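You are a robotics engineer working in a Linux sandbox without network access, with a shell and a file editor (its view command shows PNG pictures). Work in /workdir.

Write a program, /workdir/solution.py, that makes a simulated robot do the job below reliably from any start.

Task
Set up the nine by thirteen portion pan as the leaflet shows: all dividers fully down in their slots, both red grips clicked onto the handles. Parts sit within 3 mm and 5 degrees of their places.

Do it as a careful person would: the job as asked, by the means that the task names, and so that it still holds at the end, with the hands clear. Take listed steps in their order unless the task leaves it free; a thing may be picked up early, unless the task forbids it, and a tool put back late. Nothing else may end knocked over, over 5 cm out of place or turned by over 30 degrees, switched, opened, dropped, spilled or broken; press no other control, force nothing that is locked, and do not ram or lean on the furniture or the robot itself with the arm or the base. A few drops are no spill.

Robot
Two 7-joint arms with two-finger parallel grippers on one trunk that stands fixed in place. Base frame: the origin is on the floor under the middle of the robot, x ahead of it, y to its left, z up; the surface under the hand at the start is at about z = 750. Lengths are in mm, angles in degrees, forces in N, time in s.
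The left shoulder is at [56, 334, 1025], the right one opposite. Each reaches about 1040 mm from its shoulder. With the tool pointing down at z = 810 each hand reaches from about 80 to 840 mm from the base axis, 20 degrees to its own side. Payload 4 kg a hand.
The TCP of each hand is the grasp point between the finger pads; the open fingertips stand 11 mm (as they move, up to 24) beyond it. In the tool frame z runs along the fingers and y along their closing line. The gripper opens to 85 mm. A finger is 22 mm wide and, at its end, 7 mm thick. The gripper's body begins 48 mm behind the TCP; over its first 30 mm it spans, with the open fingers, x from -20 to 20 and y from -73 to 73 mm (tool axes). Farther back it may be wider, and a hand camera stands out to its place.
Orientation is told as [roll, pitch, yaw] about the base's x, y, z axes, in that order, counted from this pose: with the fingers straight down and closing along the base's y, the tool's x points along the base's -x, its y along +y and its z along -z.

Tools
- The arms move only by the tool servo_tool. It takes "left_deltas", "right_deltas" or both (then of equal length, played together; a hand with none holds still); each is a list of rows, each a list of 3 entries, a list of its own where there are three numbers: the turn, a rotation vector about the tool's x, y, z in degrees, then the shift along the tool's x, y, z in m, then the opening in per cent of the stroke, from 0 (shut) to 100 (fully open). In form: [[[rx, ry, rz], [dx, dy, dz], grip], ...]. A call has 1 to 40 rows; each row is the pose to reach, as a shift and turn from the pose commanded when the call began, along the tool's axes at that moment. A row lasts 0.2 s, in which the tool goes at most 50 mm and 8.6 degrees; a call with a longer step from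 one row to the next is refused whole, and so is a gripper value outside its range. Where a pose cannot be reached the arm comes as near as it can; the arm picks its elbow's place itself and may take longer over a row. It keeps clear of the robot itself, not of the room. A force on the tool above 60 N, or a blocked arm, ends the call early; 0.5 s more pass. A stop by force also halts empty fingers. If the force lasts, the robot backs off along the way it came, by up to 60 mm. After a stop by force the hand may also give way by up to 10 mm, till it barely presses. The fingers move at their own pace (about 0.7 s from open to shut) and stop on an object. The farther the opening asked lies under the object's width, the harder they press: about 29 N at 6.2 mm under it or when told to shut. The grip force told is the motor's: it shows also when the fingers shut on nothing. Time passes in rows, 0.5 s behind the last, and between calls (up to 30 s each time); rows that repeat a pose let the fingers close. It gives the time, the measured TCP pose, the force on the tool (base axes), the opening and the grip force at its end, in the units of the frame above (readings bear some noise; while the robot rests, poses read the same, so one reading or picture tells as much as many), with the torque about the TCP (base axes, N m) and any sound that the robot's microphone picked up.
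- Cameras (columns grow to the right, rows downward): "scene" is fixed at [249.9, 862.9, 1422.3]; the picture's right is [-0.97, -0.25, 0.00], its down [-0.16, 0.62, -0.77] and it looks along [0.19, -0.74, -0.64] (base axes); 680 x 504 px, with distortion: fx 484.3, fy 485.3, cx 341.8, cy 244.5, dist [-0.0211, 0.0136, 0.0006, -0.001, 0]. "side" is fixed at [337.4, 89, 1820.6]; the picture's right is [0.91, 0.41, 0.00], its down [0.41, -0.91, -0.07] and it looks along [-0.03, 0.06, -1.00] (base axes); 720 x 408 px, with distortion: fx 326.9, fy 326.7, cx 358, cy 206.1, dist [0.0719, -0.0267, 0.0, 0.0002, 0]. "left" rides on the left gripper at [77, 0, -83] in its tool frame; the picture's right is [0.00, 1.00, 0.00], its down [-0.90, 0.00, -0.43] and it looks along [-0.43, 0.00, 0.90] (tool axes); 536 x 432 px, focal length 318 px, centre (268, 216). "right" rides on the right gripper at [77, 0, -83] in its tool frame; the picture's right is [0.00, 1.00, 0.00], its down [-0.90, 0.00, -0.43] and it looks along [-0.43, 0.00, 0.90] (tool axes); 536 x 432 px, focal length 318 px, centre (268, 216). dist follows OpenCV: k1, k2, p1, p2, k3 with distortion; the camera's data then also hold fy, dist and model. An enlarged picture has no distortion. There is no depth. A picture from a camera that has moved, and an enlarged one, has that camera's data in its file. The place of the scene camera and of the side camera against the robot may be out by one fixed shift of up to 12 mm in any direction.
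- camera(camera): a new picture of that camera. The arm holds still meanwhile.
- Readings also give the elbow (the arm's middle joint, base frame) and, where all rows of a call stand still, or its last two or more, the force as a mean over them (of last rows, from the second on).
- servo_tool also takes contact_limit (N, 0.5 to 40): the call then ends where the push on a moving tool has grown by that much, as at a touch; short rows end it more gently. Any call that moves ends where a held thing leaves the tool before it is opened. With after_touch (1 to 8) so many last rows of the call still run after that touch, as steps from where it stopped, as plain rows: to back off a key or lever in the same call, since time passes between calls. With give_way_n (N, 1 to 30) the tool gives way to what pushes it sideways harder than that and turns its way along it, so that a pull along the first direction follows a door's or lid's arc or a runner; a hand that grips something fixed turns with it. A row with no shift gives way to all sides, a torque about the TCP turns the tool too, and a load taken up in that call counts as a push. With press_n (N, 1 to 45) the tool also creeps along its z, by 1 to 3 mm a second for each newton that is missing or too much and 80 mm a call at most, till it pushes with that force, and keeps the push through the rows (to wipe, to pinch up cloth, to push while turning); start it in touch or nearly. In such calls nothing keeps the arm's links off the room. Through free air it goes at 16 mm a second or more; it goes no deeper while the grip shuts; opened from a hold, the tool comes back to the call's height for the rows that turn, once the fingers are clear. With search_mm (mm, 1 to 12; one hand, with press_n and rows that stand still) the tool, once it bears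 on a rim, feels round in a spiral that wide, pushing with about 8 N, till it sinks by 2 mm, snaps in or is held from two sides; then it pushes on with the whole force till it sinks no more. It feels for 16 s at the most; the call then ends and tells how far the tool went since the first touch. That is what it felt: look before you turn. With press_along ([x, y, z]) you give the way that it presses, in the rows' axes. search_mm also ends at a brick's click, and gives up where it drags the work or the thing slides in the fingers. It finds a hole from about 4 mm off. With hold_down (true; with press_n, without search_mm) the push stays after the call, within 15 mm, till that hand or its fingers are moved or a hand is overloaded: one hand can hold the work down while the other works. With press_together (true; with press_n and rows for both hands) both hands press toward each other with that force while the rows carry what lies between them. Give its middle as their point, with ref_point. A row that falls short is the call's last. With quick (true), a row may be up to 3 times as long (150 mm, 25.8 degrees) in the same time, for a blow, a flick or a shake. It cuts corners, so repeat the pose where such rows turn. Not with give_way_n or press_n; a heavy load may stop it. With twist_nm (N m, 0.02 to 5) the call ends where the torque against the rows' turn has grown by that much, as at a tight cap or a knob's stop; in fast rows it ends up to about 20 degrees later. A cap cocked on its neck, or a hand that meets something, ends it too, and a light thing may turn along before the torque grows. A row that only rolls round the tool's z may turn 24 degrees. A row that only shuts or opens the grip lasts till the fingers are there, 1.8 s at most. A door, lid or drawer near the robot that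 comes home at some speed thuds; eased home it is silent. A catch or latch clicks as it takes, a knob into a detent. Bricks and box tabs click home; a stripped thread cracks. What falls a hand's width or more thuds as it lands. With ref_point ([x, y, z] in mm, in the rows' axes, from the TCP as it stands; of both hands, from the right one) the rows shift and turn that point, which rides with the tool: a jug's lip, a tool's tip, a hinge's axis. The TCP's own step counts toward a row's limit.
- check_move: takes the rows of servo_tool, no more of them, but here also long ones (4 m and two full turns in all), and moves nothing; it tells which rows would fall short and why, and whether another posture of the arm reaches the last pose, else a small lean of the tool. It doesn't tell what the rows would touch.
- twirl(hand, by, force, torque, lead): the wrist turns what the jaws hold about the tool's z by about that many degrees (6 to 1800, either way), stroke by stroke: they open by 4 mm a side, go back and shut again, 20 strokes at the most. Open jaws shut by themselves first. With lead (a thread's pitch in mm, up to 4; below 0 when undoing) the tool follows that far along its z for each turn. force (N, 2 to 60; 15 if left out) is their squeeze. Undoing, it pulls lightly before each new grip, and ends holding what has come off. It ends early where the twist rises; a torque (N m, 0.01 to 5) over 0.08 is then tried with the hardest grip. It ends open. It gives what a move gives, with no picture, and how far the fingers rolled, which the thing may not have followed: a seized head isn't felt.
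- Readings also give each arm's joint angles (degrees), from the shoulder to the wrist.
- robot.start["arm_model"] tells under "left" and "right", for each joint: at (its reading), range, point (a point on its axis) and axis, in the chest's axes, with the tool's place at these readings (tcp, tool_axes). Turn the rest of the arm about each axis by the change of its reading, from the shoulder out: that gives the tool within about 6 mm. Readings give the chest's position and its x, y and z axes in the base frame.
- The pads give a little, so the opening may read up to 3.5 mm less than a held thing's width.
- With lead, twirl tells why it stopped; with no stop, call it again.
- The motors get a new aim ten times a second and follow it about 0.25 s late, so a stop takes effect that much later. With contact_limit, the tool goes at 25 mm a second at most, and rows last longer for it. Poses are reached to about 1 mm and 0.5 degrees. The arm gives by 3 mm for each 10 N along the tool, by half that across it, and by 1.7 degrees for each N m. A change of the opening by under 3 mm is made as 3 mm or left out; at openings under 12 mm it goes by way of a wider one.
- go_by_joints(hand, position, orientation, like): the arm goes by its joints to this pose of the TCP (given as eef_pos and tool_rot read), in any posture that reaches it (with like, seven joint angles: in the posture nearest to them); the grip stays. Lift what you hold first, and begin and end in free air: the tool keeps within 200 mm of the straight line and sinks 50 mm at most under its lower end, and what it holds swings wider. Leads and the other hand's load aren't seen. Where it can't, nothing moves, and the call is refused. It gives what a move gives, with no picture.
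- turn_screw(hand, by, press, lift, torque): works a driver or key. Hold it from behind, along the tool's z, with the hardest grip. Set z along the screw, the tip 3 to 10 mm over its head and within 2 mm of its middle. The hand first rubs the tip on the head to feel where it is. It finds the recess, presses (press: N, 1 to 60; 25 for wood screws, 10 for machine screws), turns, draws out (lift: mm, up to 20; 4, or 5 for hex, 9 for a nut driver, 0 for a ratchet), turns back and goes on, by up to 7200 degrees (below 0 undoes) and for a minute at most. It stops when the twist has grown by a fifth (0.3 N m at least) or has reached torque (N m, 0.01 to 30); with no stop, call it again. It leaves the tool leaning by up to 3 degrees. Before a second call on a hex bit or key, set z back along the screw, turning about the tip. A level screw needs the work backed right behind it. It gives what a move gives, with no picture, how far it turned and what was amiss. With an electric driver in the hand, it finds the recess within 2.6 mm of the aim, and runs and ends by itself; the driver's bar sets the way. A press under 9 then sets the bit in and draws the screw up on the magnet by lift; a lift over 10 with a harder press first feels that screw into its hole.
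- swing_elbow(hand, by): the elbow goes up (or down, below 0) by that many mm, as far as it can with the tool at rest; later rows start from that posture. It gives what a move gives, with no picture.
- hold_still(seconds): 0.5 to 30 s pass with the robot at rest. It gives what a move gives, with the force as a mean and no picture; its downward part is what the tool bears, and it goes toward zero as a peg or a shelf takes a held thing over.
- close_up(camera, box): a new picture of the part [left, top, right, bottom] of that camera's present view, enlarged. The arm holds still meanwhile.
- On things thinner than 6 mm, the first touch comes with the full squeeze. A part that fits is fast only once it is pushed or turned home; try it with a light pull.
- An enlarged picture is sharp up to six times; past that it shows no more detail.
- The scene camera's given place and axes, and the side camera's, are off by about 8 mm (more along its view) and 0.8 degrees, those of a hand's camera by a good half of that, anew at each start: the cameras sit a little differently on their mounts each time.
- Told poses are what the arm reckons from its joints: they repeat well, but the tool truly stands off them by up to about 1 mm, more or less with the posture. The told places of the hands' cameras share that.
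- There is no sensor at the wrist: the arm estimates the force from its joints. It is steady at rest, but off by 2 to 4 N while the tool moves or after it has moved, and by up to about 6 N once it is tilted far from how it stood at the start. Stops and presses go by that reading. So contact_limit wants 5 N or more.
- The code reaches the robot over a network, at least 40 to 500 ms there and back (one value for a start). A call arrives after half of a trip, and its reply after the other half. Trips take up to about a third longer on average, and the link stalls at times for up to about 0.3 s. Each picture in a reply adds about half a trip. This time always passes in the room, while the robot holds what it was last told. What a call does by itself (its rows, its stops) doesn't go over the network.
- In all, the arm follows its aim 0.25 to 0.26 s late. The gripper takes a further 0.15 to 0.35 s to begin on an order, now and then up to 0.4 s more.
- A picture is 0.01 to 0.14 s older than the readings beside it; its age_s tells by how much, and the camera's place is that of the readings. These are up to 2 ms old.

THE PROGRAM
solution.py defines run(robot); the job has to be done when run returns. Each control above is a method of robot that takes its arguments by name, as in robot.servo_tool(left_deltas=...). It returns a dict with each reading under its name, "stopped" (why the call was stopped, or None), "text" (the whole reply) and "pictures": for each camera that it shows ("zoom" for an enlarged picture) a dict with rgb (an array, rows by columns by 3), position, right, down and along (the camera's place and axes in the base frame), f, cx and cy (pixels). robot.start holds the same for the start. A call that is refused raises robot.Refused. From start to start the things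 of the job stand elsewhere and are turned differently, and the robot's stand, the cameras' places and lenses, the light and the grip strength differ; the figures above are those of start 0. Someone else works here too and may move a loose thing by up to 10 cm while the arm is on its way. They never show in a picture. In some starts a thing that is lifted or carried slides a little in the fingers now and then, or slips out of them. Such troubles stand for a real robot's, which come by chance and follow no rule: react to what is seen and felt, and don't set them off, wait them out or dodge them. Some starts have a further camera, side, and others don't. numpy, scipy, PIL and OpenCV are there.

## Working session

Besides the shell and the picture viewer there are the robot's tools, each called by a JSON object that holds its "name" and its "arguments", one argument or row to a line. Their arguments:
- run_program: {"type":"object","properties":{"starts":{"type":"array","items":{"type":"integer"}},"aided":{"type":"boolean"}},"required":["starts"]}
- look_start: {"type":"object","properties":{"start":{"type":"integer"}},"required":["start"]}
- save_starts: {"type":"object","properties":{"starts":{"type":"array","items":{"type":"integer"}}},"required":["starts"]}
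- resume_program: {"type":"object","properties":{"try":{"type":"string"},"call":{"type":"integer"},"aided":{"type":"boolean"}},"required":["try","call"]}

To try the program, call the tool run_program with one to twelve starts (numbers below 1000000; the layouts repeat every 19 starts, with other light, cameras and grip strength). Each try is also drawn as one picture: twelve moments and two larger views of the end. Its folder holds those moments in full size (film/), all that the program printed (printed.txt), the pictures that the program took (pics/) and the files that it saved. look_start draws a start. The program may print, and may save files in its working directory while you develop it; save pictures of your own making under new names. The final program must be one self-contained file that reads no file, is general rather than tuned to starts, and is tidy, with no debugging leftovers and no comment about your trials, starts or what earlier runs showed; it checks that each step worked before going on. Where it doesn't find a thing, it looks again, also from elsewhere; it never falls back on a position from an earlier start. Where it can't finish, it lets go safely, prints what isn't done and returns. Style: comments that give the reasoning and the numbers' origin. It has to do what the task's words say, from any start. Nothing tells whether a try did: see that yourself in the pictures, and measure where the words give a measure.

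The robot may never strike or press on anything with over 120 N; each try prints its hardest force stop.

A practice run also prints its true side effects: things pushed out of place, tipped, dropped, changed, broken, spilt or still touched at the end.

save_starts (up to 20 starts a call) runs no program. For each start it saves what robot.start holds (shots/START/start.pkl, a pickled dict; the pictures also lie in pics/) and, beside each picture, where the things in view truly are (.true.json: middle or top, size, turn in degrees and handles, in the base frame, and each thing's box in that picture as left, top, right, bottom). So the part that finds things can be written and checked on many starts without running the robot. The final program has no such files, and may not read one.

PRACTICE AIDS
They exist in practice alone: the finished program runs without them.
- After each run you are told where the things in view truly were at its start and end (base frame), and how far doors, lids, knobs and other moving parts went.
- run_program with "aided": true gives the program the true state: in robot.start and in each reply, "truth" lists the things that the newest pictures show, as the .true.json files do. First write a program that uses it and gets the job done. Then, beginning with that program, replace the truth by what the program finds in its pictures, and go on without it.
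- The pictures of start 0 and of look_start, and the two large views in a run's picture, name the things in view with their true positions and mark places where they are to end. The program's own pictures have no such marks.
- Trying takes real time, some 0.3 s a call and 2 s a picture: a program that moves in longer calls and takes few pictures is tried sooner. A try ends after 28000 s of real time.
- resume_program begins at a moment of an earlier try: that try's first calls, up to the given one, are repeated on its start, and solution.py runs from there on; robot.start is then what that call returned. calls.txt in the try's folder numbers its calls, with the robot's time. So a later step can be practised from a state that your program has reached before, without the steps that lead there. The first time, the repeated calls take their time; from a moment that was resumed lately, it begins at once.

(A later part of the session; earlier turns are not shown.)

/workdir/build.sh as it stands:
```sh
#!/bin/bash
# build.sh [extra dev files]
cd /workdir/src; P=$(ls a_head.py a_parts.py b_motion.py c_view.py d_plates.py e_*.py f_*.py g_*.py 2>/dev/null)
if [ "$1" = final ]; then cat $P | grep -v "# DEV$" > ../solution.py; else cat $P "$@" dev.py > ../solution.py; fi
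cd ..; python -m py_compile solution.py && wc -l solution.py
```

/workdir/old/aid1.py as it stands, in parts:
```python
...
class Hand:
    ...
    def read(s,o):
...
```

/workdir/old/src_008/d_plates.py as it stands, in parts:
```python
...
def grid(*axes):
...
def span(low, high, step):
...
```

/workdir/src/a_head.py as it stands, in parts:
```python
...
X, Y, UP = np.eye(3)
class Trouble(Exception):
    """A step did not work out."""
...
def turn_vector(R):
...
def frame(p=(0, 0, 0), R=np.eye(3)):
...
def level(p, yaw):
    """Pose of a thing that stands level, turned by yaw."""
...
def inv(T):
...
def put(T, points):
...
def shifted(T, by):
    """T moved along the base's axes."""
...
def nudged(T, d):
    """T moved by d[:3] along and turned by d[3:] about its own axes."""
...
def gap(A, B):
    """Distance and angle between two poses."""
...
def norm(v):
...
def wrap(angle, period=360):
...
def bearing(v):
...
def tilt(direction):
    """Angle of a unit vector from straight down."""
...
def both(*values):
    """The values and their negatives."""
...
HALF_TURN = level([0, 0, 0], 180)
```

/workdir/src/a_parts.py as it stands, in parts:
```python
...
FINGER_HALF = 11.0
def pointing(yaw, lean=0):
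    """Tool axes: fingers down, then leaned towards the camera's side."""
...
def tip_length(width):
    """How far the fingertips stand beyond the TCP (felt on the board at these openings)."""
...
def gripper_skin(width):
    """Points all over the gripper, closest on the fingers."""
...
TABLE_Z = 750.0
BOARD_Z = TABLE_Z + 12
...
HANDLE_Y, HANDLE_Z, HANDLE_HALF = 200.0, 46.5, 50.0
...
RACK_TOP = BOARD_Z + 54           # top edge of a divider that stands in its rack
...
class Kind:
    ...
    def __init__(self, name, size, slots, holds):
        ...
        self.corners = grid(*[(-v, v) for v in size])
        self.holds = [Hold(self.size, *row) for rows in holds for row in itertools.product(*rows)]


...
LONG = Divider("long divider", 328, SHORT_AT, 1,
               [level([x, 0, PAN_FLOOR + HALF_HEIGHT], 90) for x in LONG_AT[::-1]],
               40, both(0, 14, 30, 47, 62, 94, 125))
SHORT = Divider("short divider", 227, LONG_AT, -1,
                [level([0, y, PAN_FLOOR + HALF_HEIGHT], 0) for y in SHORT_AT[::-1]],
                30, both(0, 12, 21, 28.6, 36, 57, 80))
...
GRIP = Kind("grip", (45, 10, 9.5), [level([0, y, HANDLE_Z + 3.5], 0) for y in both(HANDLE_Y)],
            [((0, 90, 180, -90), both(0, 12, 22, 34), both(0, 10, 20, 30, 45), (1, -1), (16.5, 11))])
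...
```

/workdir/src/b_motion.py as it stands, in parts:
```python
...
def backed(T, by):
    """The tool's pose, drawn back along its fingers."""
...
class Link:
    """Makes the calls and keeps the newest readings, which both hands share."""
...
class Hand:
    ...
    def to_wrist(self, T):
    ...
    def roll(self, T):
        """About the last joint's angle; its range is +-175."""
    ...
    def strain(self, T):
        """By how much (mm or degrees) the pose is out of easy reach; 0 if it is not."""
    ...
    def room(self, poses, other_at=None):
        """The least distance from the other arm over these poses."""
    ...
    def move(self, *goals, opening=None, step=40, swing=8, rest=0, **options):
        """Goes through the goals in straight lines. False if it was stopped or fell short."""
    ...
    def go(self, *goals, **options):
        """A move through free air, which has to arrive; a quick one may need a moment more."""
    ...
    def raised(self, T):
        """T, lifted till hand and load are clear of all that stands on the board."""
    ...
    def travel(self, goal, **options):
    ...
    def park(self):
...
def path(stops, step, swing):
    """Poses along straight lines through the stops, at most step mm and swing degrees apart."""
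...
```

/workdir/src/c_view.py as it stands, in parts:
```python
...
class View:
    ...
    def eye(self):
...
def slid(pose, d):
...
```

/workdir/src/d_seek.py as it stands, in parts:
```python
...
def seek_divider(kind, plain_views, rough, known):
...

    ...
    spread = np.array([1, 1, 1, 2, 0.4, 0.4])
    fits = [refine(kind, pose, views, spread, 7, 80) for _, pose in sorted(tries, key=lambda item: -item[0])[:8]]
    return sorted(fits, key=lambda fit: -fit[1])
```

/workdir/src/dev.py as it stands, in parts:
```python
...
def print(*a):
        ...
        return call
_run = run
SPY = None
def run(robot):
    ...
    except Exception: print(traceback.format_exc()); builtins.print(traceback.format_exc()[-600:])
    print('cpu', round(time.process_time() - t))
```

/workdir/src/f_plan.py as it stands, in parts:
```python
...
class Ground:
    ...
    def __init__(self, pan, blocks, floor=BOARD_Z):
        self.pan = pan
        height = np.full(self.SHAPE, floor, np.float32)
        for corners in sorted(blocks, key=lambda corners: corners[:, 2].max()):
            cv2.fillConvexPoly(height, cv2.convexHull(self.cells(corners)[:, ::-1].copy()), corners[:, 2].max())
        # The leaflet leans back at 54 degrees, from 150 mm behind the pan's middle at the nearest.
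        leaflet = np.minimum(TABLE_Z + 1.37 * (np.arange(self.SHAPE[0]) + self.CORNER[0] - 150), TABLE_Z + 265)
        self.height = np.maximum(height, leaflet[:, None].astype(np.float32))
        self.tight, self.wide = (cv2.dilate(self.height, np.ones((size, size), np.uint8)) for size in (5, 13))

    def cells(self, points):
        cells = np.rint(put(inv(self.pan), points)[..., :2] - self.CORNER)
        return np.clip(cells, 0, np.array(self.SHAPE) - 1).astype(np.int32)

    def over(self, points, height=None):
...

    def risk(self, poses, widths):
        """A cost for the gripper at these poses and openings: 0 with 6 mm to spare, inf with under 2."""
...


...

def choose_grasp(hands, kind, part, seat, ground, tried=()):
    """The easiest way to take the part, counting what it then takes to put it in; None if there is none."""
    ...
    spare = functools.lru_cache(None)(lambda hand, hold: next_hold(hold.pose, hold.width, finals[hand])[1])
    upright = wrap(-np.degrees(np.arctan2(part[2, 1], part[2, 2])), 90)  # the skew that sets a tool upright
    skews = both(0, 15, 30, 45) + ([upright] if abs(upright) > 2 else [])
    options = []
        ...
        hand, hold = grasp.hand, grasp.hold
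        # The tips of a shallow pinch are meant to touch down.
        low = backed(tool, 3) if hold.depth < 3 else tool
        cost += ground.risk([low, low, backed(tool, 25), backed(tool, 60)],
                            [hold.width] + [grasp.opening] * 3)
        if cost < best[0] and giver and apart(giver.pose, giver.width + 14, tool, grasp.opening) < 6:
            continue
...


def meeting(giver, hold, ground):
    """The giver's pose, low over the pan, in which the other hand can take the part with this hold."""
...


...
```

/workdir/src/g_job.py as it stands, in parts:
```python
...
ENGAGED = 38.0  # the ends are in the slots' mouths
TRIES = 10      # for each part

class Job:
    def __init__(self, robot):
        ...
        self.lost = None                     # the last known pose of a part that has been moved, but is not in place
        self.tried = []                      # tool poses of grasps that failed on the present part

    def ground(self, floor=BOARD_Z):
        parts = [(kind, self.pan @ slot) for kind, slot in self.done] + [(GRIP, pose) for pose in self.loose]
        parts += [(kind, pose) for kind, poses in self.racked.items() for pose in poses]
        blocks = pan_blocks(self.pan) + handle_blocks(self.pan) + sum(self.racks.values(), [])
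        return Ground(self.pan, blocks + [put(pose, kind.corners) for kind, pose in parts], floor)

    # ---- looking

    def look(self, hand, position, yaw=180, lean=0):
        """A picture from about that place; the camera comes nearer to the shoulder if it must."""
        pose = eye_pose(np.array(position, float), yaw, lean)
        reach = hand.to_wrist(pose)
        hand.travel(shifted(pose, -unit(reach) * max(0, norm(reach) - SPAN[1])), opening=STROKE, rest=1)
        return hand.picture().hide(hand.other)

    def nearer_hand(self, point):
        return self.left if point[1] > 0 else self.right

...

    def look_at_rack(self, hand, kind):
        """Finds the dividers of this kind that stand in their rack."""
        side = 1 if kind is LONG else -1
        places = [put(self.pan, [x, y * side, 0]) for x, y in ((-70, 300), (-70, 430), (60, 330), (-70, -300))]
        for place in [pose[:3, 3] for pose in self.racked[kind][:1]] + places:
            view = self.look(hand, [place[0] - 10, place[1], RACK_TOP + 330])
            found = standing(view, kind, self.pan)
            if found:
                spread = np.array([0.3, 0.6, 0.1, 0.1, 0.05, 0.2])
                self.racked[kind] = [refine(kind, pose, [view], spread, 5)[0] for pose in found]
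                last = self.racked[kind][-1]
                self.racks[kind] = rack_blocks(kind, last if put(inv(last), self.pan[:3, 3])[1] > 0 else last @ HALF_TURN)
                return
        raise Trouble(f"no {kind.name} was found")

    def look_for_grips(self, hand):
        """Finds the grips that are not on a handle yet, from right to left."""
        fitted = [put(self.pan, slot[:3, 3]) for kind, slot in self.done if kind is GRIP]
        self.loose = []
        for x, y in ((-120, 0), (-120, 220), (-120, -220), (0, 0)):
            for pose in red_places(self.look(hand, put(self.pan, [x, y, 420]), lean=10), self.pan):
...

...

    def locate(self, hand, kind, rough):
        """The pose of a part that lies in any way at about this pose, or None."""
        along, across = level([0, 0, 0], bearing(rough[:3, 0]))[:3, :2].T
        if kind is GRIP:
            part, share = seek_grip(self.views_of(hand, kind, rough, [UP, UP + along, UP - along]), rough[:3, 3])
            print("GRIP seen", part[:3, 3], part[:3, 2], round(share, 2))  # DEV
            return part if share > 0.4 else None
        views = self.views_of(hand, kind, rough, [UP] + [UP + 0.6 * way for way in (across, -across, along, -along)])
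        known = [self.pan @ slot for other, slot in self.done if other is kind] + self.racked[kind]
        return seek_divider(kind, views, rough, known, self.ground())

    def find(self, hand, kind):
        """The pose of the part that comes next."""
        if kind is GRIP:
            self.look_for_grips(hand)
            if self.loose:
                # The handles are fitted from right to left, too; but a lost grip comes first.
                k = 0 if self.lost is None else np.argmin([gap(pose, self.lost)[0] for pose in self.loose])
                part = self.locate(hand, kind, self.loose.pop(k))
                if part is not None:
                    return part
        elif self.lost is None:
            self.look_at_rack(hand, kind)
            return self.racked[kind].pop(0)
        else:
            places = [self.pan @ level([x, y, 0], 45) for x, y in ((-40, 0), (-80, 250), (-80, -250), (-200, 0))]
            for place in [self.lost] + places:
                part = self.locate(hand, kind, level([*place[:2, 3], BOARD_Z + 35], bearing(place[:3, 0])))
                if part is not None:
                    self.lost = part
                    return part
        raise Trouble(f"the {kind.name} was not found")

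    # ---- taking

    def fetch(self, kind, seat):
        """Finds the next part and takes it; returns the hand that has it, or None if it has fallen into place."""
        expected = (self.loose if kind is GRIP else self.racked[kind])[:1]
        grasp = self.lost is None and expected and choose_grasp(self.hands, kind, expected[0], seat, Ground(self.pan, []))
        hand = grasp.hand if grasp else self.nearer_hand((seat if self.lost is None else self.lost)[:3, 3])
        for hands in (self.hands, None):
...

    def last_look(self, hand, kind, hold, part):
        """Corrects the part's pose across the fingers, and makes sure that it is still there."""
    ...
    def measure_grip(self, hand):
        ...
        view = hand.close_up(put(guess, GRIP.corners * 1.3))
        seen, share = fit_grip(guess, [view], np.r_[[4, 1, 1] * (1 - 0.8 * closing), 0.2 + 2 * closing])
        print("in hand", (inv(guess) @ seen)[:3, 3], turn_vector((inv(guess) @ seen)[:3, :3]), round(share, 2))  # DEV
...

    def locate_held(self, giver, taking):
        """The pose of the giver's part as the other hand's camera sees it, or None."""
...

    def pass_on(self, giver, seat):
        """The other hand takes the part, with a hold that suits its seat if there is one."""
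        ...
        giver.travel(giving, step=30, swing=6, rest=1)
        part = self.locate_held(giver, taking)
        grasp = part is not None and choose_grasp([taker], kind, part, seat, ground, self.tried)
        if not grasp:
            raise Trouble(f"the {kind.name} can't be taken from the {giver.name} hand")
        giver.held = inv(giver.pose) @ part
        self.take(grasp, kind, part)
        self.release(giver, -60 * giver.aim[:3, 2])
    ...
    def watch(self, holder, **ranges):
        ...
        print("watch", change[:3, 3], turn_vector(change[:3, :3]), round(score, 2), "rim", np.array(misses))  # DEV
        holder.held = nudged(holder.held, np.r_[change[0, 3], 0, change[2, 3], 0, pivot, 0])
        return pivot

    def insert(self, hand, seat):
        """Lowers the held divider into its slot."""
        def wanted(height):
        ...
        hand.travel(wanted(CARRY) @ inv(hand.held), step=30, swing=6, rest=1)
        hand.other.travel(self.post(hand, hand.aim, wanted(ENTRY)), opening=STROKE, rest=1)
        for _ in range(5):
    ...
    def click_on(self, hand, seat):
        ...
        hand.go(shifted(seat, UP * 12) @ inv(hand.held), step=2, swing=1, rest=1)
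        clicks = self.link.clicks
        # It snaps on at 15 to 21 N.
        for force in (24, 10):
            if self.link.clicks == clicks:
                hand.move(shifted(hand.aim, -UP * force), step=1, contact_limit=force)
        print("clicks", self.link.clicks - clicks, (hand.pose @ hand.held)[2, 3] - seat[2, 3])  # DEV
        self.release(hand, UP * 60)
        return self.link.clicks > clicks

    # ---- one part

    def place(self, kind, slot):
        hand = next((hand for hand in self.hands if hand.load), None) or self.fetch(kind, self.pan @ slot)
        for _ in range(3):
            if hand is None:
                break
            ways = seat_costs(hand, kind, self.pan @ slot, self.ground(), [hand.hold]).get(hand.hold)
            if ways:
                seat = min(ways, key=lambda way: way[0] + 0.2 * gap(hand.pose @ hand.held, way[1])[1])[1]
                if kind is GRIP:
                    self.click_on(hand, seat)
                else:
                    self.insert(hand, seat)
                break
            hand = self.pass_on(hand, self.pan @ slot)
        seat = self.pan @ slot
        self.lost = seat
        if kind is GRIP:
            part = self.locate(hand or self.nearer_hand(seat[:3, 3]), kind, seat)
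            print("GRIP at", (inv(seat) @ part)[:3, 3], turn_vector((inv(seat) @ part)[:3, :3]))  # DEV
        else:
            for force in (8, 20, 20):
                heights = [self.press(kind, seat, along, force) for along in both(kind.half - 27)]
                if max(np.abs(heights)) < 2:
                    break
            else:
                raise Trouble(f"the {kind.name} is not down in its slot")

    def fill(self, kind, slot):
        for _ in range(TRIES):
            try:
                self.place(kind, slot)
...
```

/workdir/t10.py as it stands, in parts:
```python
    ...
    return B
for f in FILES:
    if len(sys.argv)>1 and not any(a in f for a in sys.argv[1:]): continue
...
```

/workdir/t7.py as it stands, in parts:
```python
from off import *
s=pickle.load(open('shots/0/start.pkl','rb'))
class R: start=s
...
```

```bash
cd /workdir; cp -r src old/src_010; python - <<'E'
def sub(f,a,b,n=1):
    s=open(f).read(); assert s.count(a)>=1,(f,a); open(f,'w').write(s.replace(a,b))
sub('src/d_seek.py','''    fits = [refine(kind, pose, views, spread, 7, 80) for _, pose in sorted(tries, key=lambda item: -item[0])[:8]]
    return sorted(fits, key=lambda fit: -fit[1])
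''','''    fits = [refine(kind, pose, views, spread, 7, 80) for _, pose in sorted(tries, key=lambda item: -item[0])[:8]]
    pose, score = max(fits + [(rough, 0)], key=lambda fit: fit[1])
    return polish(kind, pose, plain_views, spread / 2), score
''')
sub('build.sh','d_plates.py','d_plates.py d_seek.py')
sub('src/a_parts.py','''        self.holds = [Hold''','''        # Points all through it, short of its sides by what a measured pose may be off.
        self.cloud = grid(*[np.linspace(-v, v, int(v / 1.5) + 1) for v in np.maximum(self.size - 2.5, 0)])
        self.holds = [Hold''')
sub('src/f_plan.py','''        self.pan = pan
        height = np.full(self.SHAPE, floor, np.float32)
        for corners in sorted(blocks, key=lambda corners: corners[:, 2].max()):
            cv2.fillConvexPoly(height, cv2.convexHull(self.cells(corners)[:, ::-1].copy()), corners[:, 2].max())
        # The leaflet leans back at 54 degrees, from 150 mm behind the pan's middle at the nearest.
        leaflet = np.minimum(TABLE_Z + 1.37 * (np.arange(self.SHAPE[0]) + self.CORNER[0] - 150), TABLE_Z + 265)
        self.height = np.maximum(height, leaflet[:, None].astype(np.float32))
        self.tight, self.wide = (cv2.dilate(self.height, np.ones((size, size), np.uint8)) for size in (5, 13))
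''','''        self.pan = pan
        # The leaflet leans back at 54 degrees, from 150 mm behind the pan's middle at the nearest.
        leaflet = np.clip(TABLE_Z + 1.37 * (np.arange(self.SHAPE[0]) + self.CORNER[0] - 150), floor, TABLE_Z + 265)
        self.solid = np.maximum(self.tops(pan_blocks(pan) + blocks), leaflet[:, None].astype(np.float32))
        self.height = np.maximum(self.solid, self.tops(handle_blocks(pan)))
        self.tight, self.wide = (cv2.dilate(self.height, np.ones((size, size), np.uint8)) for size in (5, 13))

    def tops(self, blocks):
        height = np.zeros(self.SHAPE, np.float32)
        for corners in sorted(blocks, key=lambda corners: corners[:, 2].max()):
            cv2.fillConvexPoly(height, cv2.convexHull(self.cells(corners)[:, ::-1].copy()), corners[:, 2].max())
        return height
''')
sub('src/f_plan.py','''    def risk(self, poses, widths):''','''    def clashes(self, points):
        """How many of a part's points lie in something; under the handles there is room."""
        under = (points[..., 2] < BOARD_Z + HANDLE_Z - 6) & (self.over(points, self.solid) > -2.5)
        return ((self.over(points) < -2.5) & ~under).sum(-1)

    def risk(self, poses, widths):''')
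sub('src/f_plan.py','''    upright = wrap(-np.degrees(np.arctan2(part[2, 1], part[2, 2])), 90)  # the skew that sets a tool upright
    skews''','''    upright = upright_skew(part)
    skews''')
sub('src/f_plan.py','''def choose_grasp(''','''def upright_skew(part):
    """The skew that sets a tool upright."""
    return wrap(-np.degrees(np.arctan2(part[2, 1], part[2, 2])), 90)


def grasp_risk(grasp, tool, ground):
    # The tips of a shallow pinch are meant to touch down.
    low = backed(tool, 3) if grasp.hold.depth < 3 else tool
    return ground.risk([low, low, backed(tool, 25), backed(tool, 60)], [grasp.hold.width] + [grasp.opening] * 3)


def choose_grasp(''')
sub('src/f_plan.py','''        # The tips of a shallow pinch are meant to touch down.
        low = backed(tool, 3) if hold.depth < 3 else tool
        cost += ground.risk([low, low, backed(tool, 25), backed(tool, 60)],
                            [hold.width] + [grasp.opening] * 3)
''','''        cost += grasp_risk(grasp, tool, ground)
''')
sub('src/f_plan.py','''def meeting(''','''def way_out(hand, ground):
    """The shifts that bring the hand's part to where it can go straight up, as it may lie under a handle."""
    points, skin = put(hand.pose @ hand.held, hand.load.cloud), put(hand.pose, gripper_skin(round(hand.width)))

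    def cost(stops):
        way = path([frame()] + [frame(stop) for stop in stops + [stops[-1] + UP * 60]], 4, 1)
        shifts = np.array([T[:3, 3] for T in way])[:, None]
        knocks = (ground.over(skin[skin[:, 2] < RACK_TOP] + shifts) < -3).any()
        return max(0, ground.clashes(points + shifts).max() - ground.clashes(points)) + 50 * knocks + 0.02 * norm(stops[-1])

    if cost([np.zeros(3)]) < 1:
        return []
    # The heights are those that clear the board, a rack's base and its posts.
    return min(([UP * height, UP * height + distance * slid(ground.pan, [0, 0, way])[:3, 0]]
                for height, distance, way in grid((3, 12, 27), (0, 15, 25, 40, 60), range(0, 360, 45))), key=cost)


def choose_drag(hands, kind, part, ground):
    """For a part that can't be taken: a hand, its pose and opening to press on it, and the shift into the open."""
    heading, points = level(part[:3, 3], bearing(part[:3, 0])), put(part, kind.cloud)
    grasps = [Grasp(None, hold, skew) for hold in kind.holds for skew in {0, round(upright_skew(part))}
              if hold.lean == 0 and abs(hold.along) < 27 and hold.depth < 16]
    grasps = [grasp for grasp in grasps if tilt((part @ grasp.pose)[:3, 2]) < 35]
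    drags = []
    for way in range(0, 360, 30):
        for distance in span(4, 200, 4):
            shift = slid(heading, [0, 0, way])[:3, 0] * distance
            # The board ends 230 mm before the pan's middle.
            if ground.clashes(points + shift) > ground.clashes(points) + 4 or put(inv(ground.pan), part[:3, 3] + shift)[0] < -205:
                break
            risk = min([grasp_risk(grasp, shifted(part @ grasp.pose, shift), ground) for grasp in grasps] + [100])
            # If no place within a straight line is open, a long drag at least gives a new outlook.
            drags.append((4 * risk + distance if risk < 100 else 700 - distance, shift))
            if risk == 0:
                break
    presses = []
    for hand, along, across, yaw, lean, width in itertools.product(
            hands, both(0, 0.15, 0.3, 0.5, 0.7), both(0, 0.45), (90, -90), both(0, 15), (30, 0)):
        tips = put(part, [along * kind.half, 0, across * kind.size[2]])
        R = heading[:3, :3] @ pointing(yaw, lean)
        tool = frame(tips + UP * (kind.size[1] + 3 + FINGER_HALF * abs(R[2, 0])) - R[:, 2] * tip_length(width), R)
        cost = (5 * hand.strain(tool) + 0.03 * abs(hand.roll(tool)) + 40 * abs(along) + 30 * abs(across) + abs(lean)
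                + 15 * (width == 0) + 0.03 * abs(tool[1, 3] - hand.shoulder[1]))
        presses.append((cost, hand, tool, width))
    presses = [press for press in sorted(presses, key=lambda press: press[0])
               if press[0] < 150 and ground.risk([press[2]], [press[3]]) < np.inf]
    for _, shift in sorted(drags, key=lambda drag: drag[0]):
        for _, hand, tool, width in presses:
            way = path([tool, shifted(tool, shift)], 8, 1)
            if hand.strain(way[-1]) < 15 and ground.risk(way, [width] * len(way)) < np.inf:
                return hand, tool, width, shift
    raise Trouble(f"the {kind.name} can't be taken where it lies")


def meeting(''')
E
cat > t12.py <<'E'
from t9 import *
s=pickle.load(open('shots/0/start.pkl','rb'))
class R: start=s
link=Link(R); L,Rr=Hand(link,'left'),Hand(link,'right'); L.other,Rr.other=Rr,L
exec(open('t10.py').read().split('for f in FILES')[0])
P=pickle.load(open('v/parts.pkl','rb')) if os.path.exists('v/parts.pkl') else {}
class H: pass
for f in FILES:
    d=load(f); kind=d['kind']; pan=d['pan']; run=d['f'].split('.')[0]
    if f not in P:
        P[f]=seek_divider(kind,d['views'],d['rough'],boxes(d)+prev.get(run,[]))[0]
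        if P[f][2,2]<.98: prev.setdefault(run,[]).append(put(P[f],kind.corners))
        pickle.dump(P,open('v/parts.pkl','wb'))
    part=P[f]; t=time.time()
    B=[put(pan@s,LONG.corners) for s in LONG.slots] if kind is SHORT else [put(k,kind.corners) for k in d['known'] if abs(put(inv(pan),k[:3,3])[1])<50]
    y0,dy,x0=(253,40,-50) if kind is LONG else (-250,-30,-108)
    rack=[pan@level([x0,y0+dy*k,31],0) for k in range(len(kind.slots))]
    B+=[put(p,kind.corners) for p in rack[1:] if gap(p,part)[0]>28 and (put(inv(pan),part[:3,3])[1]-put(inv(pan),p[:3,3])[1])*dy<0]+rack_blocks(kind,rack[-1]@(HALF_TURN if kind is LONG else np.eye(4)))
    G=Ground(pan,B); g=choose_grasp([L,Rr],kind,part,pan@kind.slots[1],G); h=g and g.hold
    out=g and (g.hand.name,'roll',h.roll,'along',h.along,'lean',h.lean,'depth',h.depth,'skew',round(g.skew),'risk',grasp_risk(g,part@g.pose,G))
    if g:
        k=H(); k.pose=part@g.pose; k.held=inv(g.pose); k.load=kind; k.width=h.width; out=(*out,'out',way_out(k,G)[-1:])
    else:
        try: hand,tool,w,sh=choose_drag([L,Rr],kind,part,G); out=('DRAG',hand.name,put(inv(part),tool[:3,3]).round(),w,sh.round())
        except Trouble as e: out=e
    print(d['f'],kind.name[0],put(inv(pan),part[:3,3]).round().astype(int),'pitch',round(np.degrees(np.arcsin(part[2,0]))),'up',round(tilt(-part[:3,2])),out,round(time.time()-t,1))
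E
python t12.py
```

```text
010_10.0 l [-24 213   1] pitch 0 up 89 ('DRAG', 'left', array([  0., -30., -16.]), 30, array([-116.,   -2.,    0.])) 7.3
010_10.1 s [-34  47  34] pitch 15 up 90 ('left', 'roll', -90, 'along', -6, 'lean', 0, 'depth', 11, 'skew', 0, 'risk', 0.0, 'out', []) 1.3
010_10.2 s [-106 -283   38] pitch -4 up 9 ('left', 'roll', 0, 'along', 21, 'lean', 0, 'depth', 25, 'skew', 0, 'risk', 0.0, 'out', []) 0.9
010_11.0 l [-36 253  22] pitch 0 up 91 ('left', 'roll', 0, 'along', -125, 'lean', 5, 'depth', 15, 'skew', -45, 'risk', 0.0, 'out', []) 1.9
010_11.1 s [ -80 -135   43] pitch 19 up 88 ('left', 'roll', 0, 'along', 80, 'lean', 0, 'depth', 25, 'skew', -30, 'risk', 0.0, 'out', []) 1.0
010_11.2 s [ -82 -168   54] pitch -23 up 62 ('left', 'roll', 0, 'along', -21, 'lean', -20, 'depth', 25, 'skew', -15, 'risk', 0.0, 'out', []) 1.0
010_15.0 l [61 48 34] pitch 10 up 90 ('left', 'roll', -90, 'along', 0, 'lean', 0, 'depth', 11, 'skew', 0, 'risk', 0.0, 'out', []) 1.3
010_15.1 s [-109 -200   34] pitch -17 up 90 ('right', 'roll', 0, 'along', 28.6, 'lean', 0, 'depth', 15, 'skew', -45, 'risk', 0.0, 'out', []) 1.2
010_15.2 s [-21 -70  38] pitch -10 up 90 ('right', 'roll', 90, 'along', 0, 'lean', 12, 'depth', 11, 'skew', 0, 'risk', 0.0, 'out', []) 2.0
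010_4.0 l [-58 215   4] pitch 0 up 100 ('DRAG', 'left', array([-49.,  27.,  -5.]), 30, array([-76.,   1.,   0.])) 8.9
010_4.1 s [ -97 -204    1] pitch 0 up 89 ('DRAG', 'right', array([34., 28.,  0.]), 30, array([-24.,  14.,   0.])) 8.6
010_4.2 s [-10  -2  53] pitch 1 up 90 ('left', 'roll', 0, 'along', 21, 'lean', 0, 'depth', 25, 'skew', -30, 'risk', 12.0, 'out', []) 1.1
010_5.0 l [-40 220  28] pitch 2 up 9 ('left', 'roll', 0, 'along', 30, 'lean', 0, 'depth', 25, 'skew', 0, 'risk', 0.0, 'out', []) 1.3
010_5.1 s [-110 -249   29] pitch 0 up 1 ('left', 'roll', 0, 'along', -21, 'lean', 0, 'depth', 25, 'skew', 0, 'risk', 0.0, 'out', []) 0.8
010_5.2 s [-33 -23  33] pitch 14 up 88 ('left', 'roll', -90, 'along', -6, 'lean', 0, 'depth', 11, 'skew', 0, 'risk', 0.0, 'out', []) 1.2
010_6.0 l [-50 294  29] pitch 0 up 0 ('left', 'roll', 0, 'along', 0, 'lean', 0, 'depth', 25, 'skew', 0, 'risk', 0.0, 'out', []) 1.1
010_6.1 l [-68 154  54] pitch -1 up 92 ('left', 'roll', 0, 'along', -94, 'lean', 0, 'depth', 25, 'skew', -30, 'risk', 0.0, 'out', []) 1.3
010_6.2 s [ -79 -130   43] pitch 19 up 89 ('left', 'roll', 0, 'along', 80, 'lean', 0, 'depth', 25, 'skew', -30, 'risk', 0.0, 'out', []) 1.0
010_6.3 s [ -95 -183   48] pitch 17 up 72 ('right', 'roll', 0, 'along', -36, 'lean', 0, 'depth', 25, 'skew', 15, 'risk', 0.0, 'out', []) 1.0
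010_7.0 l [-34 258  23] pitch 0 up 90 ('left', 'roll', 90, 'along', 36, 'lean', -24, 'depth', 2, 'skew', 0, 'risk', 12.0, 'out', []) 2.3
010_7.1 s [-106 -195   48] pitch 11 up 78 ('right', 'roll', 0, 'along', -21, 'lean', 0, 'depth', 25, 'skew', 15, 'risk', 0.0, 'out', []) 1.1
010_7.2 s [-15 -32  52] pitch 1 up 90 ('left', 'roll', 0, 'along', 21, 'lean', -10, 'depth', 15, 'skew', -45, 'risk', 12.0, 'out', []) 1.3
010_9.0 l [ 0 65 35] pitch 10 up 95 ('left', 'roll', 90, 'along', 0, 'lean', 0, 'depth', 11, 'skew', 0, 'risk', 0.0, 'out', []) 1.5
010_9.1 s [-60 -92  39] pitch 15 up 90 ('left', 'roll', 0, 'along', 80, 'lean', 10, 'depth', 25, 'skew', -30, 'risk', 0.0, 'out', []) 1.0
010_9.2 s [ -84 -224   13] pitch 0 up 60 ('right', 'roll', -90, 'along', -50, 'lean', 24, 'depth', 2, 'skew', 15, 'risk', 0.0, 'out', []) 2.8
```

```bash
cd /workdir; python - <<'E'
def sub(f,a,b,n=1):
    s=open(f).read(); assert s.count(a)>=1,(f,a); open(f,'w').write(s.replace(a,b))
def between(f,a,b,new):
    s=open(f).read(); i=s.index(a); j=s.index(b,i) if b else len(s); open(f,'w').write(s[:i]+new+s[j:])
G='src/g_job.py'
sub(G,'TRIES = 10      # for each part','TRIES = 12      # for each part')
between(G,'        self.tried = []                      #','    # ---- looking','''        self.tried = []                      # tool poses of grasps that failed on the present part
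        self.misfit = False                  # that part stands at its place, but has failed the check
        self.clicks = 0                      # clicks heard before it was last taken
        self.disturbed = False               # a part has been dropped since the dividers were checked

    def blocks(self):
        """The boxes of the racks, and of the parts whose places are known."""
        parts = [(kind, self.pan @ slot) for kind, slot in self.done] + [(GRIP, pose) for pose in self.loose]
        parts += [(kind, pose) for kind, poses in self.racked.items() for pose in poses]
        return sum(self.racks.values(), []) + [put(pose, kind.corners) for kind, pose in parts]

    def ground(self, floor=BOARD_Z):
        return Ground(self.pan, self.blocks(), floor)

    @property
    def holder(self):
        return next((hand for hand in self.hands if hand.load), None)

''')
between(G,'    def look_at_rack(','    def look_for_grips','''    def look_at_rack(self, hand, kind):
        """Finds the dividers of this kind that stand in their rack."""
        side, count = 1 if kind is LONG else -1, sum((kind, slot) not in self.done for slot in kind.slots)
        places = [put(self.pan, [x, y * side, 0]) for x, y in ((-80, 310), (-80, 400), (40, 330), (-80, -310))]
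        if self.racked[kind]:
            places.insert(0, np.mean(self.racked[kind], 0)[:3, 3])
        poses = []
        for place in places:
            view = self.look(hand, [place[0] - 10, place[1], RACK_TOP + 330])
            spread = np.array([0.3, 0.6, 0.1, 0.1, 0.05, 0.2])
            poses = max(poses, [refine(kind, pose, [view], spread, 5)[0] for pose in standing(view, kind, self.pan)], key=len)
            if len(poses) >= count:
                break
        print("RACK", kind.name, len(poses), "of", count)  # DEV
        self.racked[kind] = poses
        if poses:
            last = poses[-1]
            self.racks[kind] = rack_blocks(kind, last if put(inv(last), self.pan[:3, 3])[1] > 0 else last @ HALF_TURN)

''')
sub(G,'''sum((kind, slot) not in self.done for slot in kind.slots)''','''len(kind.slots) - sum(done is kind for done, _ in self.done)''')
between(G,'    def locate(','    def last_look','''    def locate(self, hand, kind, rough):
        """The pose of a part that lies in any way at about this pose, and how well it fits the pictures."""
        along, across = level([0, 0, 0], bearing(rough[:3, 0]))[:3, :2].T
        if kind is GRIP:
            part, score = seek_grip(self.views_of(hand, kind, rough, [UP, UP + along, UP - along]), rough[:3, 3])
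        else:
            views = self.views_of(hand, kind, rough, [UP] + [UP + 0.6 * way for way in (across, -across, along, -along)])
            part, score = seek_divider(kind, views, rough, pan_blocks(self.pan) + handle_blocks(self.pan) + self.blocks())
        print("SEEN", kind.name, put(inv(self.pan), part[:3, 3]), "x", part[:3, 0], "z", part[:3, 2], round(score, 2), truth_near(kind, part))  # DEV
        return part, score

    def find_stray(self, hand, kind):
        """Looks for a divider that is not in its rack: where it was last, and then all over the board."""
        places = [self.pan @ level([x, y, 0], 45) for x, y in ((-40, 0), (-80, 260), (-80, -260), (-200, 0))]
        best = (None, FAINT)
        for place in [self.lost] * (self.lost is not None) + places:
            # It is measured well only near the middle of the pictures.
            for _ in range(2):
                rough = level([*place[:2, 3], BOARD_Z + 35], bearing(place[:3, 0]))
                place, score = self.locate(hand, kind, rough)
                if score < FAINT or gap(place, rough)[0] < 110:
                    if score > (FAINT if gap(place, rough)[0] < 60 and abs(place[2, 2]) > 0.8 else PLAIN):
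                        return place
                    best = max(best, (place, score), key=lambda fit: fit[1])
                    break
        if best[0] is None:
            raise Trouble(f"the {kind.name} was not found")
        return best[0]

    def find(self, hand, kind):
        """The pose of the part that comes next."""
        if kind is GRIP:
            self.look_for_grips(hand)
            if self.loose:
                # The handles are fitted from right to left, too; but a lost grip comes first.
                k = 0 if self.lost is None else np.argmin([gap(pose, self.lost)[0] for pose in self.loose])
                part, score = self.locate(hand, kind, self.loose.pop(k))
                if score > FAINT:
                    return part
            raise Trouble("the grip was not found")
        if self.lost is None:
            self.look_at_rack(hand, kind)
            if self.racked[kind]:
                return self.racked[kind].pop(0)
        self.lost = self.find_stray(hand, kind)
        return self.lost

    # ---- taking

    def fetch(self, kind, slot):
        """Finds the next part and takes it; returns the hand that has it, or None if it has fallen into place."""
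        seat = self.pan @ slot
        expected = (self.loose if kind is GRIP else self.racked[kind])[:1]
        grasp = self.lost is None and expected and choose_grasp(self.hands, kind, expected[0], seat, Ground(self.pan, []))
        hand = grasp.hand if grasp else self.nearer_hand((seat if self.lost is None else self.lost)[:3, 3])
        hands = self.hands
        for _ in range(6):
            self.check_pan(hand)
            part, seat = self.find(hand, kind), self.pan @ slot
            if lies_in(kind, part, seat) and not self.misfit:
                return None
            ground = self.ground(min(BOARD_Z, put(part, kind.corners)[:, 2].min() + 3))
            grasp = choose_grasp(hands, kind, part, seat, ground, self.tried)
            if grasp is None:
                hand, hands = self.drag(kind, part, ground), self.hands
            elif grasp.hand is hand:
                break
            else:
                # Each hand goes by its own camera, for the two arms' readings differ a little.
                hand, hands = grasp.hand, [grasp.hand]
        else:
            raise Trouble(f"the {kind.name} can't be got into the open")
        hold = grasp.hold  # DEV
        print("PICK", kind.name, hand.name, part[:3, 3], dict(roll=hold.roll, along=hold.along, lean=hold.lean, depth=hold.depth, skew=round(grasp.skew)))  # DEV
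        stray = self.lost is not None
        self.take(grasp, kind, part)
        self.misfit, self.clicks = False, self.link.clicks
        stops = [shifted(hand.aim, shift) for shift in way_out(hand, ground)]
        stops.append(hand.raised((stops or [hand.aim])[-1]))
        if not hand.move(*stops, step=15, rest=1, **({"contact_limit": 20} if stray else {})):
            self.lost = hand.pose @ hand.held
            self.tried.append(part @ grasp.pose)
            self.release(hand, -50 * hand.aim[:3, 2])
            raise Trouble(f"the {kind.name} is caught under something")
        return hand

    def drag(self, kind, part, ground):
        """Presses on a part that leaves no room for the fingers, and draws it into the open."""
        hand, tool, width, shift = choose_drag(self.hands, kind, part, ground)
        print("DRAG", hand.name, put(inv(part), tool[:3, 3]), width, shift)  # DEV
        self.lost = part
        hand.travel(shifted(tool, UP * 60), opening=width, rest=2)
        hand.go(shifted(tool, UP * 20), step=15)
        # The pads hold better on the part than the part does on wood.
        if not hand.move(shifted(tool, -UP * 20), step=2, contact_limit=6):
            hand.move(shifted(hand.aim, shift), step=5, press_n=8)
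            self.lost = shifted(part, shift)
        hand.go(shifted(hand.aim, UP * 60), step=20)
        return hand

''')
sub(G,'''TRIES = 12      # for each part
''','''TRIES = 12      # for each part
# Matches of an outline: an upright divider mirrors the wood and reaches 0.5, one that lies 0.65 or more.
FAINT, PLAIN = 0.42, 0.62
''')
sub(G,'''np.r_[[4, 1, 1] * (1 - 0.8 * closing), 0.2 + 2 * closing])''','''np.r_[[4, 0.5, 0.5] * (1 - 0.6 * closing), 0.1 + 0.2 * closing])''')
between(G,'    def locate_held(','    def pass_on','''    def locate_held(self, holder, towards):
        """Measures the held part with the other hand's camera, which looks from about that direction."""
        kind = holder.load
        if kind is GRIP:
            self.measure_grip(holder)
        guess = holder.pose @ holder.held
        wishes = [towards + UP * 0.3, towards + UP + 0.7 * guess[:3, 0], towards + UP - 0.7 * guess[:3, 0], UP]
        views = self.views_of(holder.other, kind, guess, wishes)
        if kind is GRIP:
            part, score = fit_grip(guess, views, np.array([3, 3, 3, 1, 3, 3]))
        else:
            part, score = seek_divider(kind, views, guess, pan_blocks(self.pan) + self.blocks())
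            part = min(part, part @ HALF_TURN, key=lambda pose: gap(pose, guess)[1])
        print("HELD", (inv(guess) @ part)[:3, 3], turn_vector((inv(guess) @ part)[:3, :3]), round(score, 2), truth_near(kind, part))  # DEV
        if score < FAINT or gap(part, guess)[0] > 40:
            raise Trouble(f"the {kind.name} was not seen in the {holder.name} hand")
        holder.held = inv(holder.pose) @ part
        holder.hold = min((hold for hold in kind.holds if hold.width == holder.hold.width),
                          key=lambda hold: sum(gap(hold.pose, inv(holder.held))))
        return part

''')
sub(G,'''        part = self.locate_held(giver, taking)
        grasp = part is not None and choose_grasp([taker], kind, part, seat, ground, self.tried)
        if not grasp:
            raise Trouble(f"the {kind.name} can't be taken from the {giver.name} hand")
        giver.held = inv(giver.pose) @ part
''','''        part = self.locate_held(giver, -taking[:3, 2])
        grasp = choose_grasp([taker], kind, part, seat, ground, self.tried)
        if grasp is None:
            raise Trouble(f"the {kind.name} can't be taken from the {giver.name} hand")
        hold = grasp.hold  # DEV
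        print("PASS", taker.name, dict(roll=hold.roll, along=hold.along, lean=hold.lean, depth=hold.depth, skew=round(grasp.skew)))  # DEV
''')
sub(G,'''        holder.held = nudged(holder.held, np.r_[change''','''        if not misses or np.abs(misses).max() > 4:
            raise Trouble("the pan is not where it was")
        if score < FAINT - 0.05:
            raise Trouble(f"the {kind.name} is not where it was in the fingers")
        holder.held = nudged(holder.held, np.r_[change''')
sub(G,'''    def insert(self, hand, seat):
        """Lowers the held divider into its slot."""''','''    def insert(self, hand, seat, doubtful):
        """Lowers the held divider into its slot; if it is doubtful how it is held, that is measured first."""''')
sub(G,'''        hand.other.travel(self.post(''','''        if doubtful:
            hold = hand.hold
            self.locate_held(hand, seat[:3, 1] * np.sign(seat[:3, 1] @ hand.other.to_wrist(hand.aim)) * -1)
            if hand.hold.roll != hold.roll:
                raise Trouble("the divider is upside down")
            hand.go(wanted(CARRY) @ inv(hand.held), step=10, swing=3, rest=1)
        hand.other.travel(self.post(''')
between(G,"        clicks = self.link.clicks\n        # It snaps",None,'''        # It snaps on at 15 to 21 N.
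        hand.move(shifted(hand.aim, -UP * 24), step=1, contact_limit=26)
        print("clicks", self.link.clicks - self.clicks, (hand.pose @ hand.held)[2, 3] - seat[2, 3])  # DEV
        self.release(hand, UP * 60)

    # ---- one part

    def check_divider(self, kind, seat):
        """Feels whether the divider is down at both ends, and presses it home if it is not."""
        for force in (8, 20, 20):
            if max(abs(self.press(kind, seat, along, force)) for along in both(kind.half - 27)) < 2:
                return True
        return False

    def check_grip(self, hand, seat):
        """Whether the grip is on its handle and has clicked; without the click it sits only 1 mm higher."""
        part, score = self.locate(hand, GRIP, seat)
        if score < FAINT or not lies_in(GRIP, part, seat):
            return False
        for along in both(0, 25):
            if self.link.clicks == self.clicks:
                self.press(GRIP, seat, along, 30)
        return self.link.clicks > self.clicks

    def place(self, kind, slot):
        """One try at putting the next part in this slot."""
        hand, doubtful = self.holder, self.holder is not None
        if doubtful:
            hand.park()
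            self.check_pan(hand.other)
        else:
            hand = self.fetch(kind, slot)
        seat = self.pan @ slot
        for _ in range(4):
            if self.holder is None:
                break
            ways = seat_costs(hand, kind, seat, self.ground(), [hand.hold]).get(hand.hold)
            if not ways:
                hand, doubtful = self.pass_on(hand, seat), False
                continue
            end = min(ways, key=lambda way: way[0] + 0.2 * gap(hand.pose @ hand.held, way[1])[1])[1]
            if kind is GRIP:
                self.click_on(hand, end)
            else:
                self.insert(hand, end, doubtful)
        if self.holder:
            raise Trouble(f"no hand got a hold on the {kind.name} that suits its place")
        self.lost = seat
        hand = hand or self.nearer_hand(seat[:3, 3])
        if not (self.check_grip(hand, seat) if kind is GRIP else self.check_divider(kind, seat)):
            self.misfit = True
            raise Trouble(f"the {kind.name} is not home in its place")

    def put_down(self, hand):
        """Lays the held part down: a divider aslant over the pan, which it spans, and a grip before the pan."""
        part, ground = hand.pose @ hand.held, self.ground()
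        spots = grid([-175], span(-200, 200, 25)) if hand.load is GRIP else grid([0], [0])
        options = []
        for (x, y), yaw in itertools.product(spots, span(0, 345, 15)):
            moved = level(put(self.pan, [x, y, 0]), yaw) @ frame(-part[:3, 3] * [1, 1, 0]) @ hand.pose
            points = put(moved @ hand.held, hand.load.cloud)
            tool = shifted(moved, -UP * ground.over(points).min())
            askew = abs(wrap(bearing((inv(self.pan) @ tool @ hand.held)[:3, 0]), 90)) > 8
            if hand.load is GRIP or askew:
                options.append((5 * hand.strain(tool) + tool[2, 3] + 0.05 * sum(gap(tool, hand.aim))
                                + min(ground.risk([tool], [hand.hold.opening]), 200), tool))
        tool = min(options, key=lambda option: option[0])[1]
        hand.travel(shifted(tool, UP * 30))
        hand.move(shifted(tool, -UP * 10), step=3, contact_limit=6)
        self.lost = hand.pose @ hand.held
        self.release(hand, UP * 60)

    def recover(self, trouble, again):
        """Gets the hands clear after a failed try; a part that has failed again is laid down."""
        if isinstance(trouble, Dropped):
            hand = trouble.hand
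            self.lost, self.disturbed = hand.pose @ hand.held, True
            hand.move(opening=hand.hold.opening)
            hand.move(backed(hand.aim, 30), shifted(backed(hand.aim, 30), UP * 40), step=20)
        if self.left.load and self.right.load:
            self.release(self.left, -60 * self.left.aim[:3, 2])
        if self.holder:
            self.holder.other.park()
            if again:
                self.put_down(self.holder)

    def fill(self, kind, slot):
        """Puts a part in this slot, trying again after whatever goes wrong."""
        trouble, had_it = None, False
        for _ in range(TRIES):
            try:
                if trouble:
                    print(f"{trouble}; trying again")
                    again, had_it = had_it, self.holder is not None and not had_it
                    self.recover(trouble, again)
                self.place(kind, slot)
            except Trouble as new:
                trouble = new
            else:
                self.done.append((kind, slot))
                self.lost, self.tried, self.misfit, self.clicks = None, [], False, self.link.clicks
                return
        raise trouble

    def leave(self):
        """Lays down what is still held, and takes the hands away."""
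        for step in [lambda: self.holder and self.put_down(self.holder), self.left.park, self.right.park]:
            try:
                step()
            except Trouble as trouble:
                print(trouble)


def lies_in(kind, part, seat):
    """Whether the part stands in its place or right over it, so that it only needs pressing down."""
    error = inv(seat) @ part
    ends = put(error, [[-kind.half, 0, 0], [kind.half, 0, 0]])
    return abs(error[0, 3]) < 3 and np.abs(ends[:, 1]).max() < 3 and ends[:, 2].max() < 15 and error[2, 2] > 0.96


def run(robot):
    job = Job(robot)
    try:
        job.survey()
        for kind in (LONG, SHORT, GRIP):
            for slot in kind.slots:
                job.fill(kind, slot)
        print("All nine dividers are down in their slots and both grips have clicked on.")
    except Trouble as trouble:
        missing = [f"{len(kind.slots) - sum(done is kind for done, _ in job.done)} x {kind.name}" for kind in (LONG, SHORT, GRIP)]
        print(f"Stopped, as {trouble}. Not in place: {', '.join(missing)}.")
    job.leave()
''')
s=open('src/dev.py').read()
s=s.replace("_run = run\n","""def truth_near(kind, part):
    ts = [t for t in (SPY.truth or []) if kind.name in t['name'] and 'holder' not in t['name']]
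    if not ts: return ''
    t = min(ts, key=lambda t: norm(t['centre'] - part[:3, 3]))
    return 'err %s tilt %s' % (np.round(part[:3, 3] - t['centre']).astype(int), t['tilt'])
_run = run
""").replace("    print('cpu'","    builtins.print(''.join(l for l in open('log.txt') if 'again' in l or l.startswith(('Stopped','All nine')))[-900:])\n    print('cpu'")
open('src/dev.py','w').write(s)
E
cat > src/x_loop.py <<'E'
SEED=1
RANGE={'long divider':(20,330),'short divider':(20,330),'grip':(20,200)}
_fill=Job.fill
PLAN={}
def fill(self,kind,slot):
    if not PLAN: PLAN.update({LONG:set(RNG.choice(3,1)),SHORT:set(RNG.choice(6,2,False)),GRIP:set(RNG.choice(2,1))})
    if sum(k is kind for k,_ in self.done) in PLAN[kind]: arm(kind)
    _fill(self,kind,slot); DROP['armed']=False
Job.fill=fill
E
./build.sh x_force.py x_loop.py
```

```text
2030 solution.py
```

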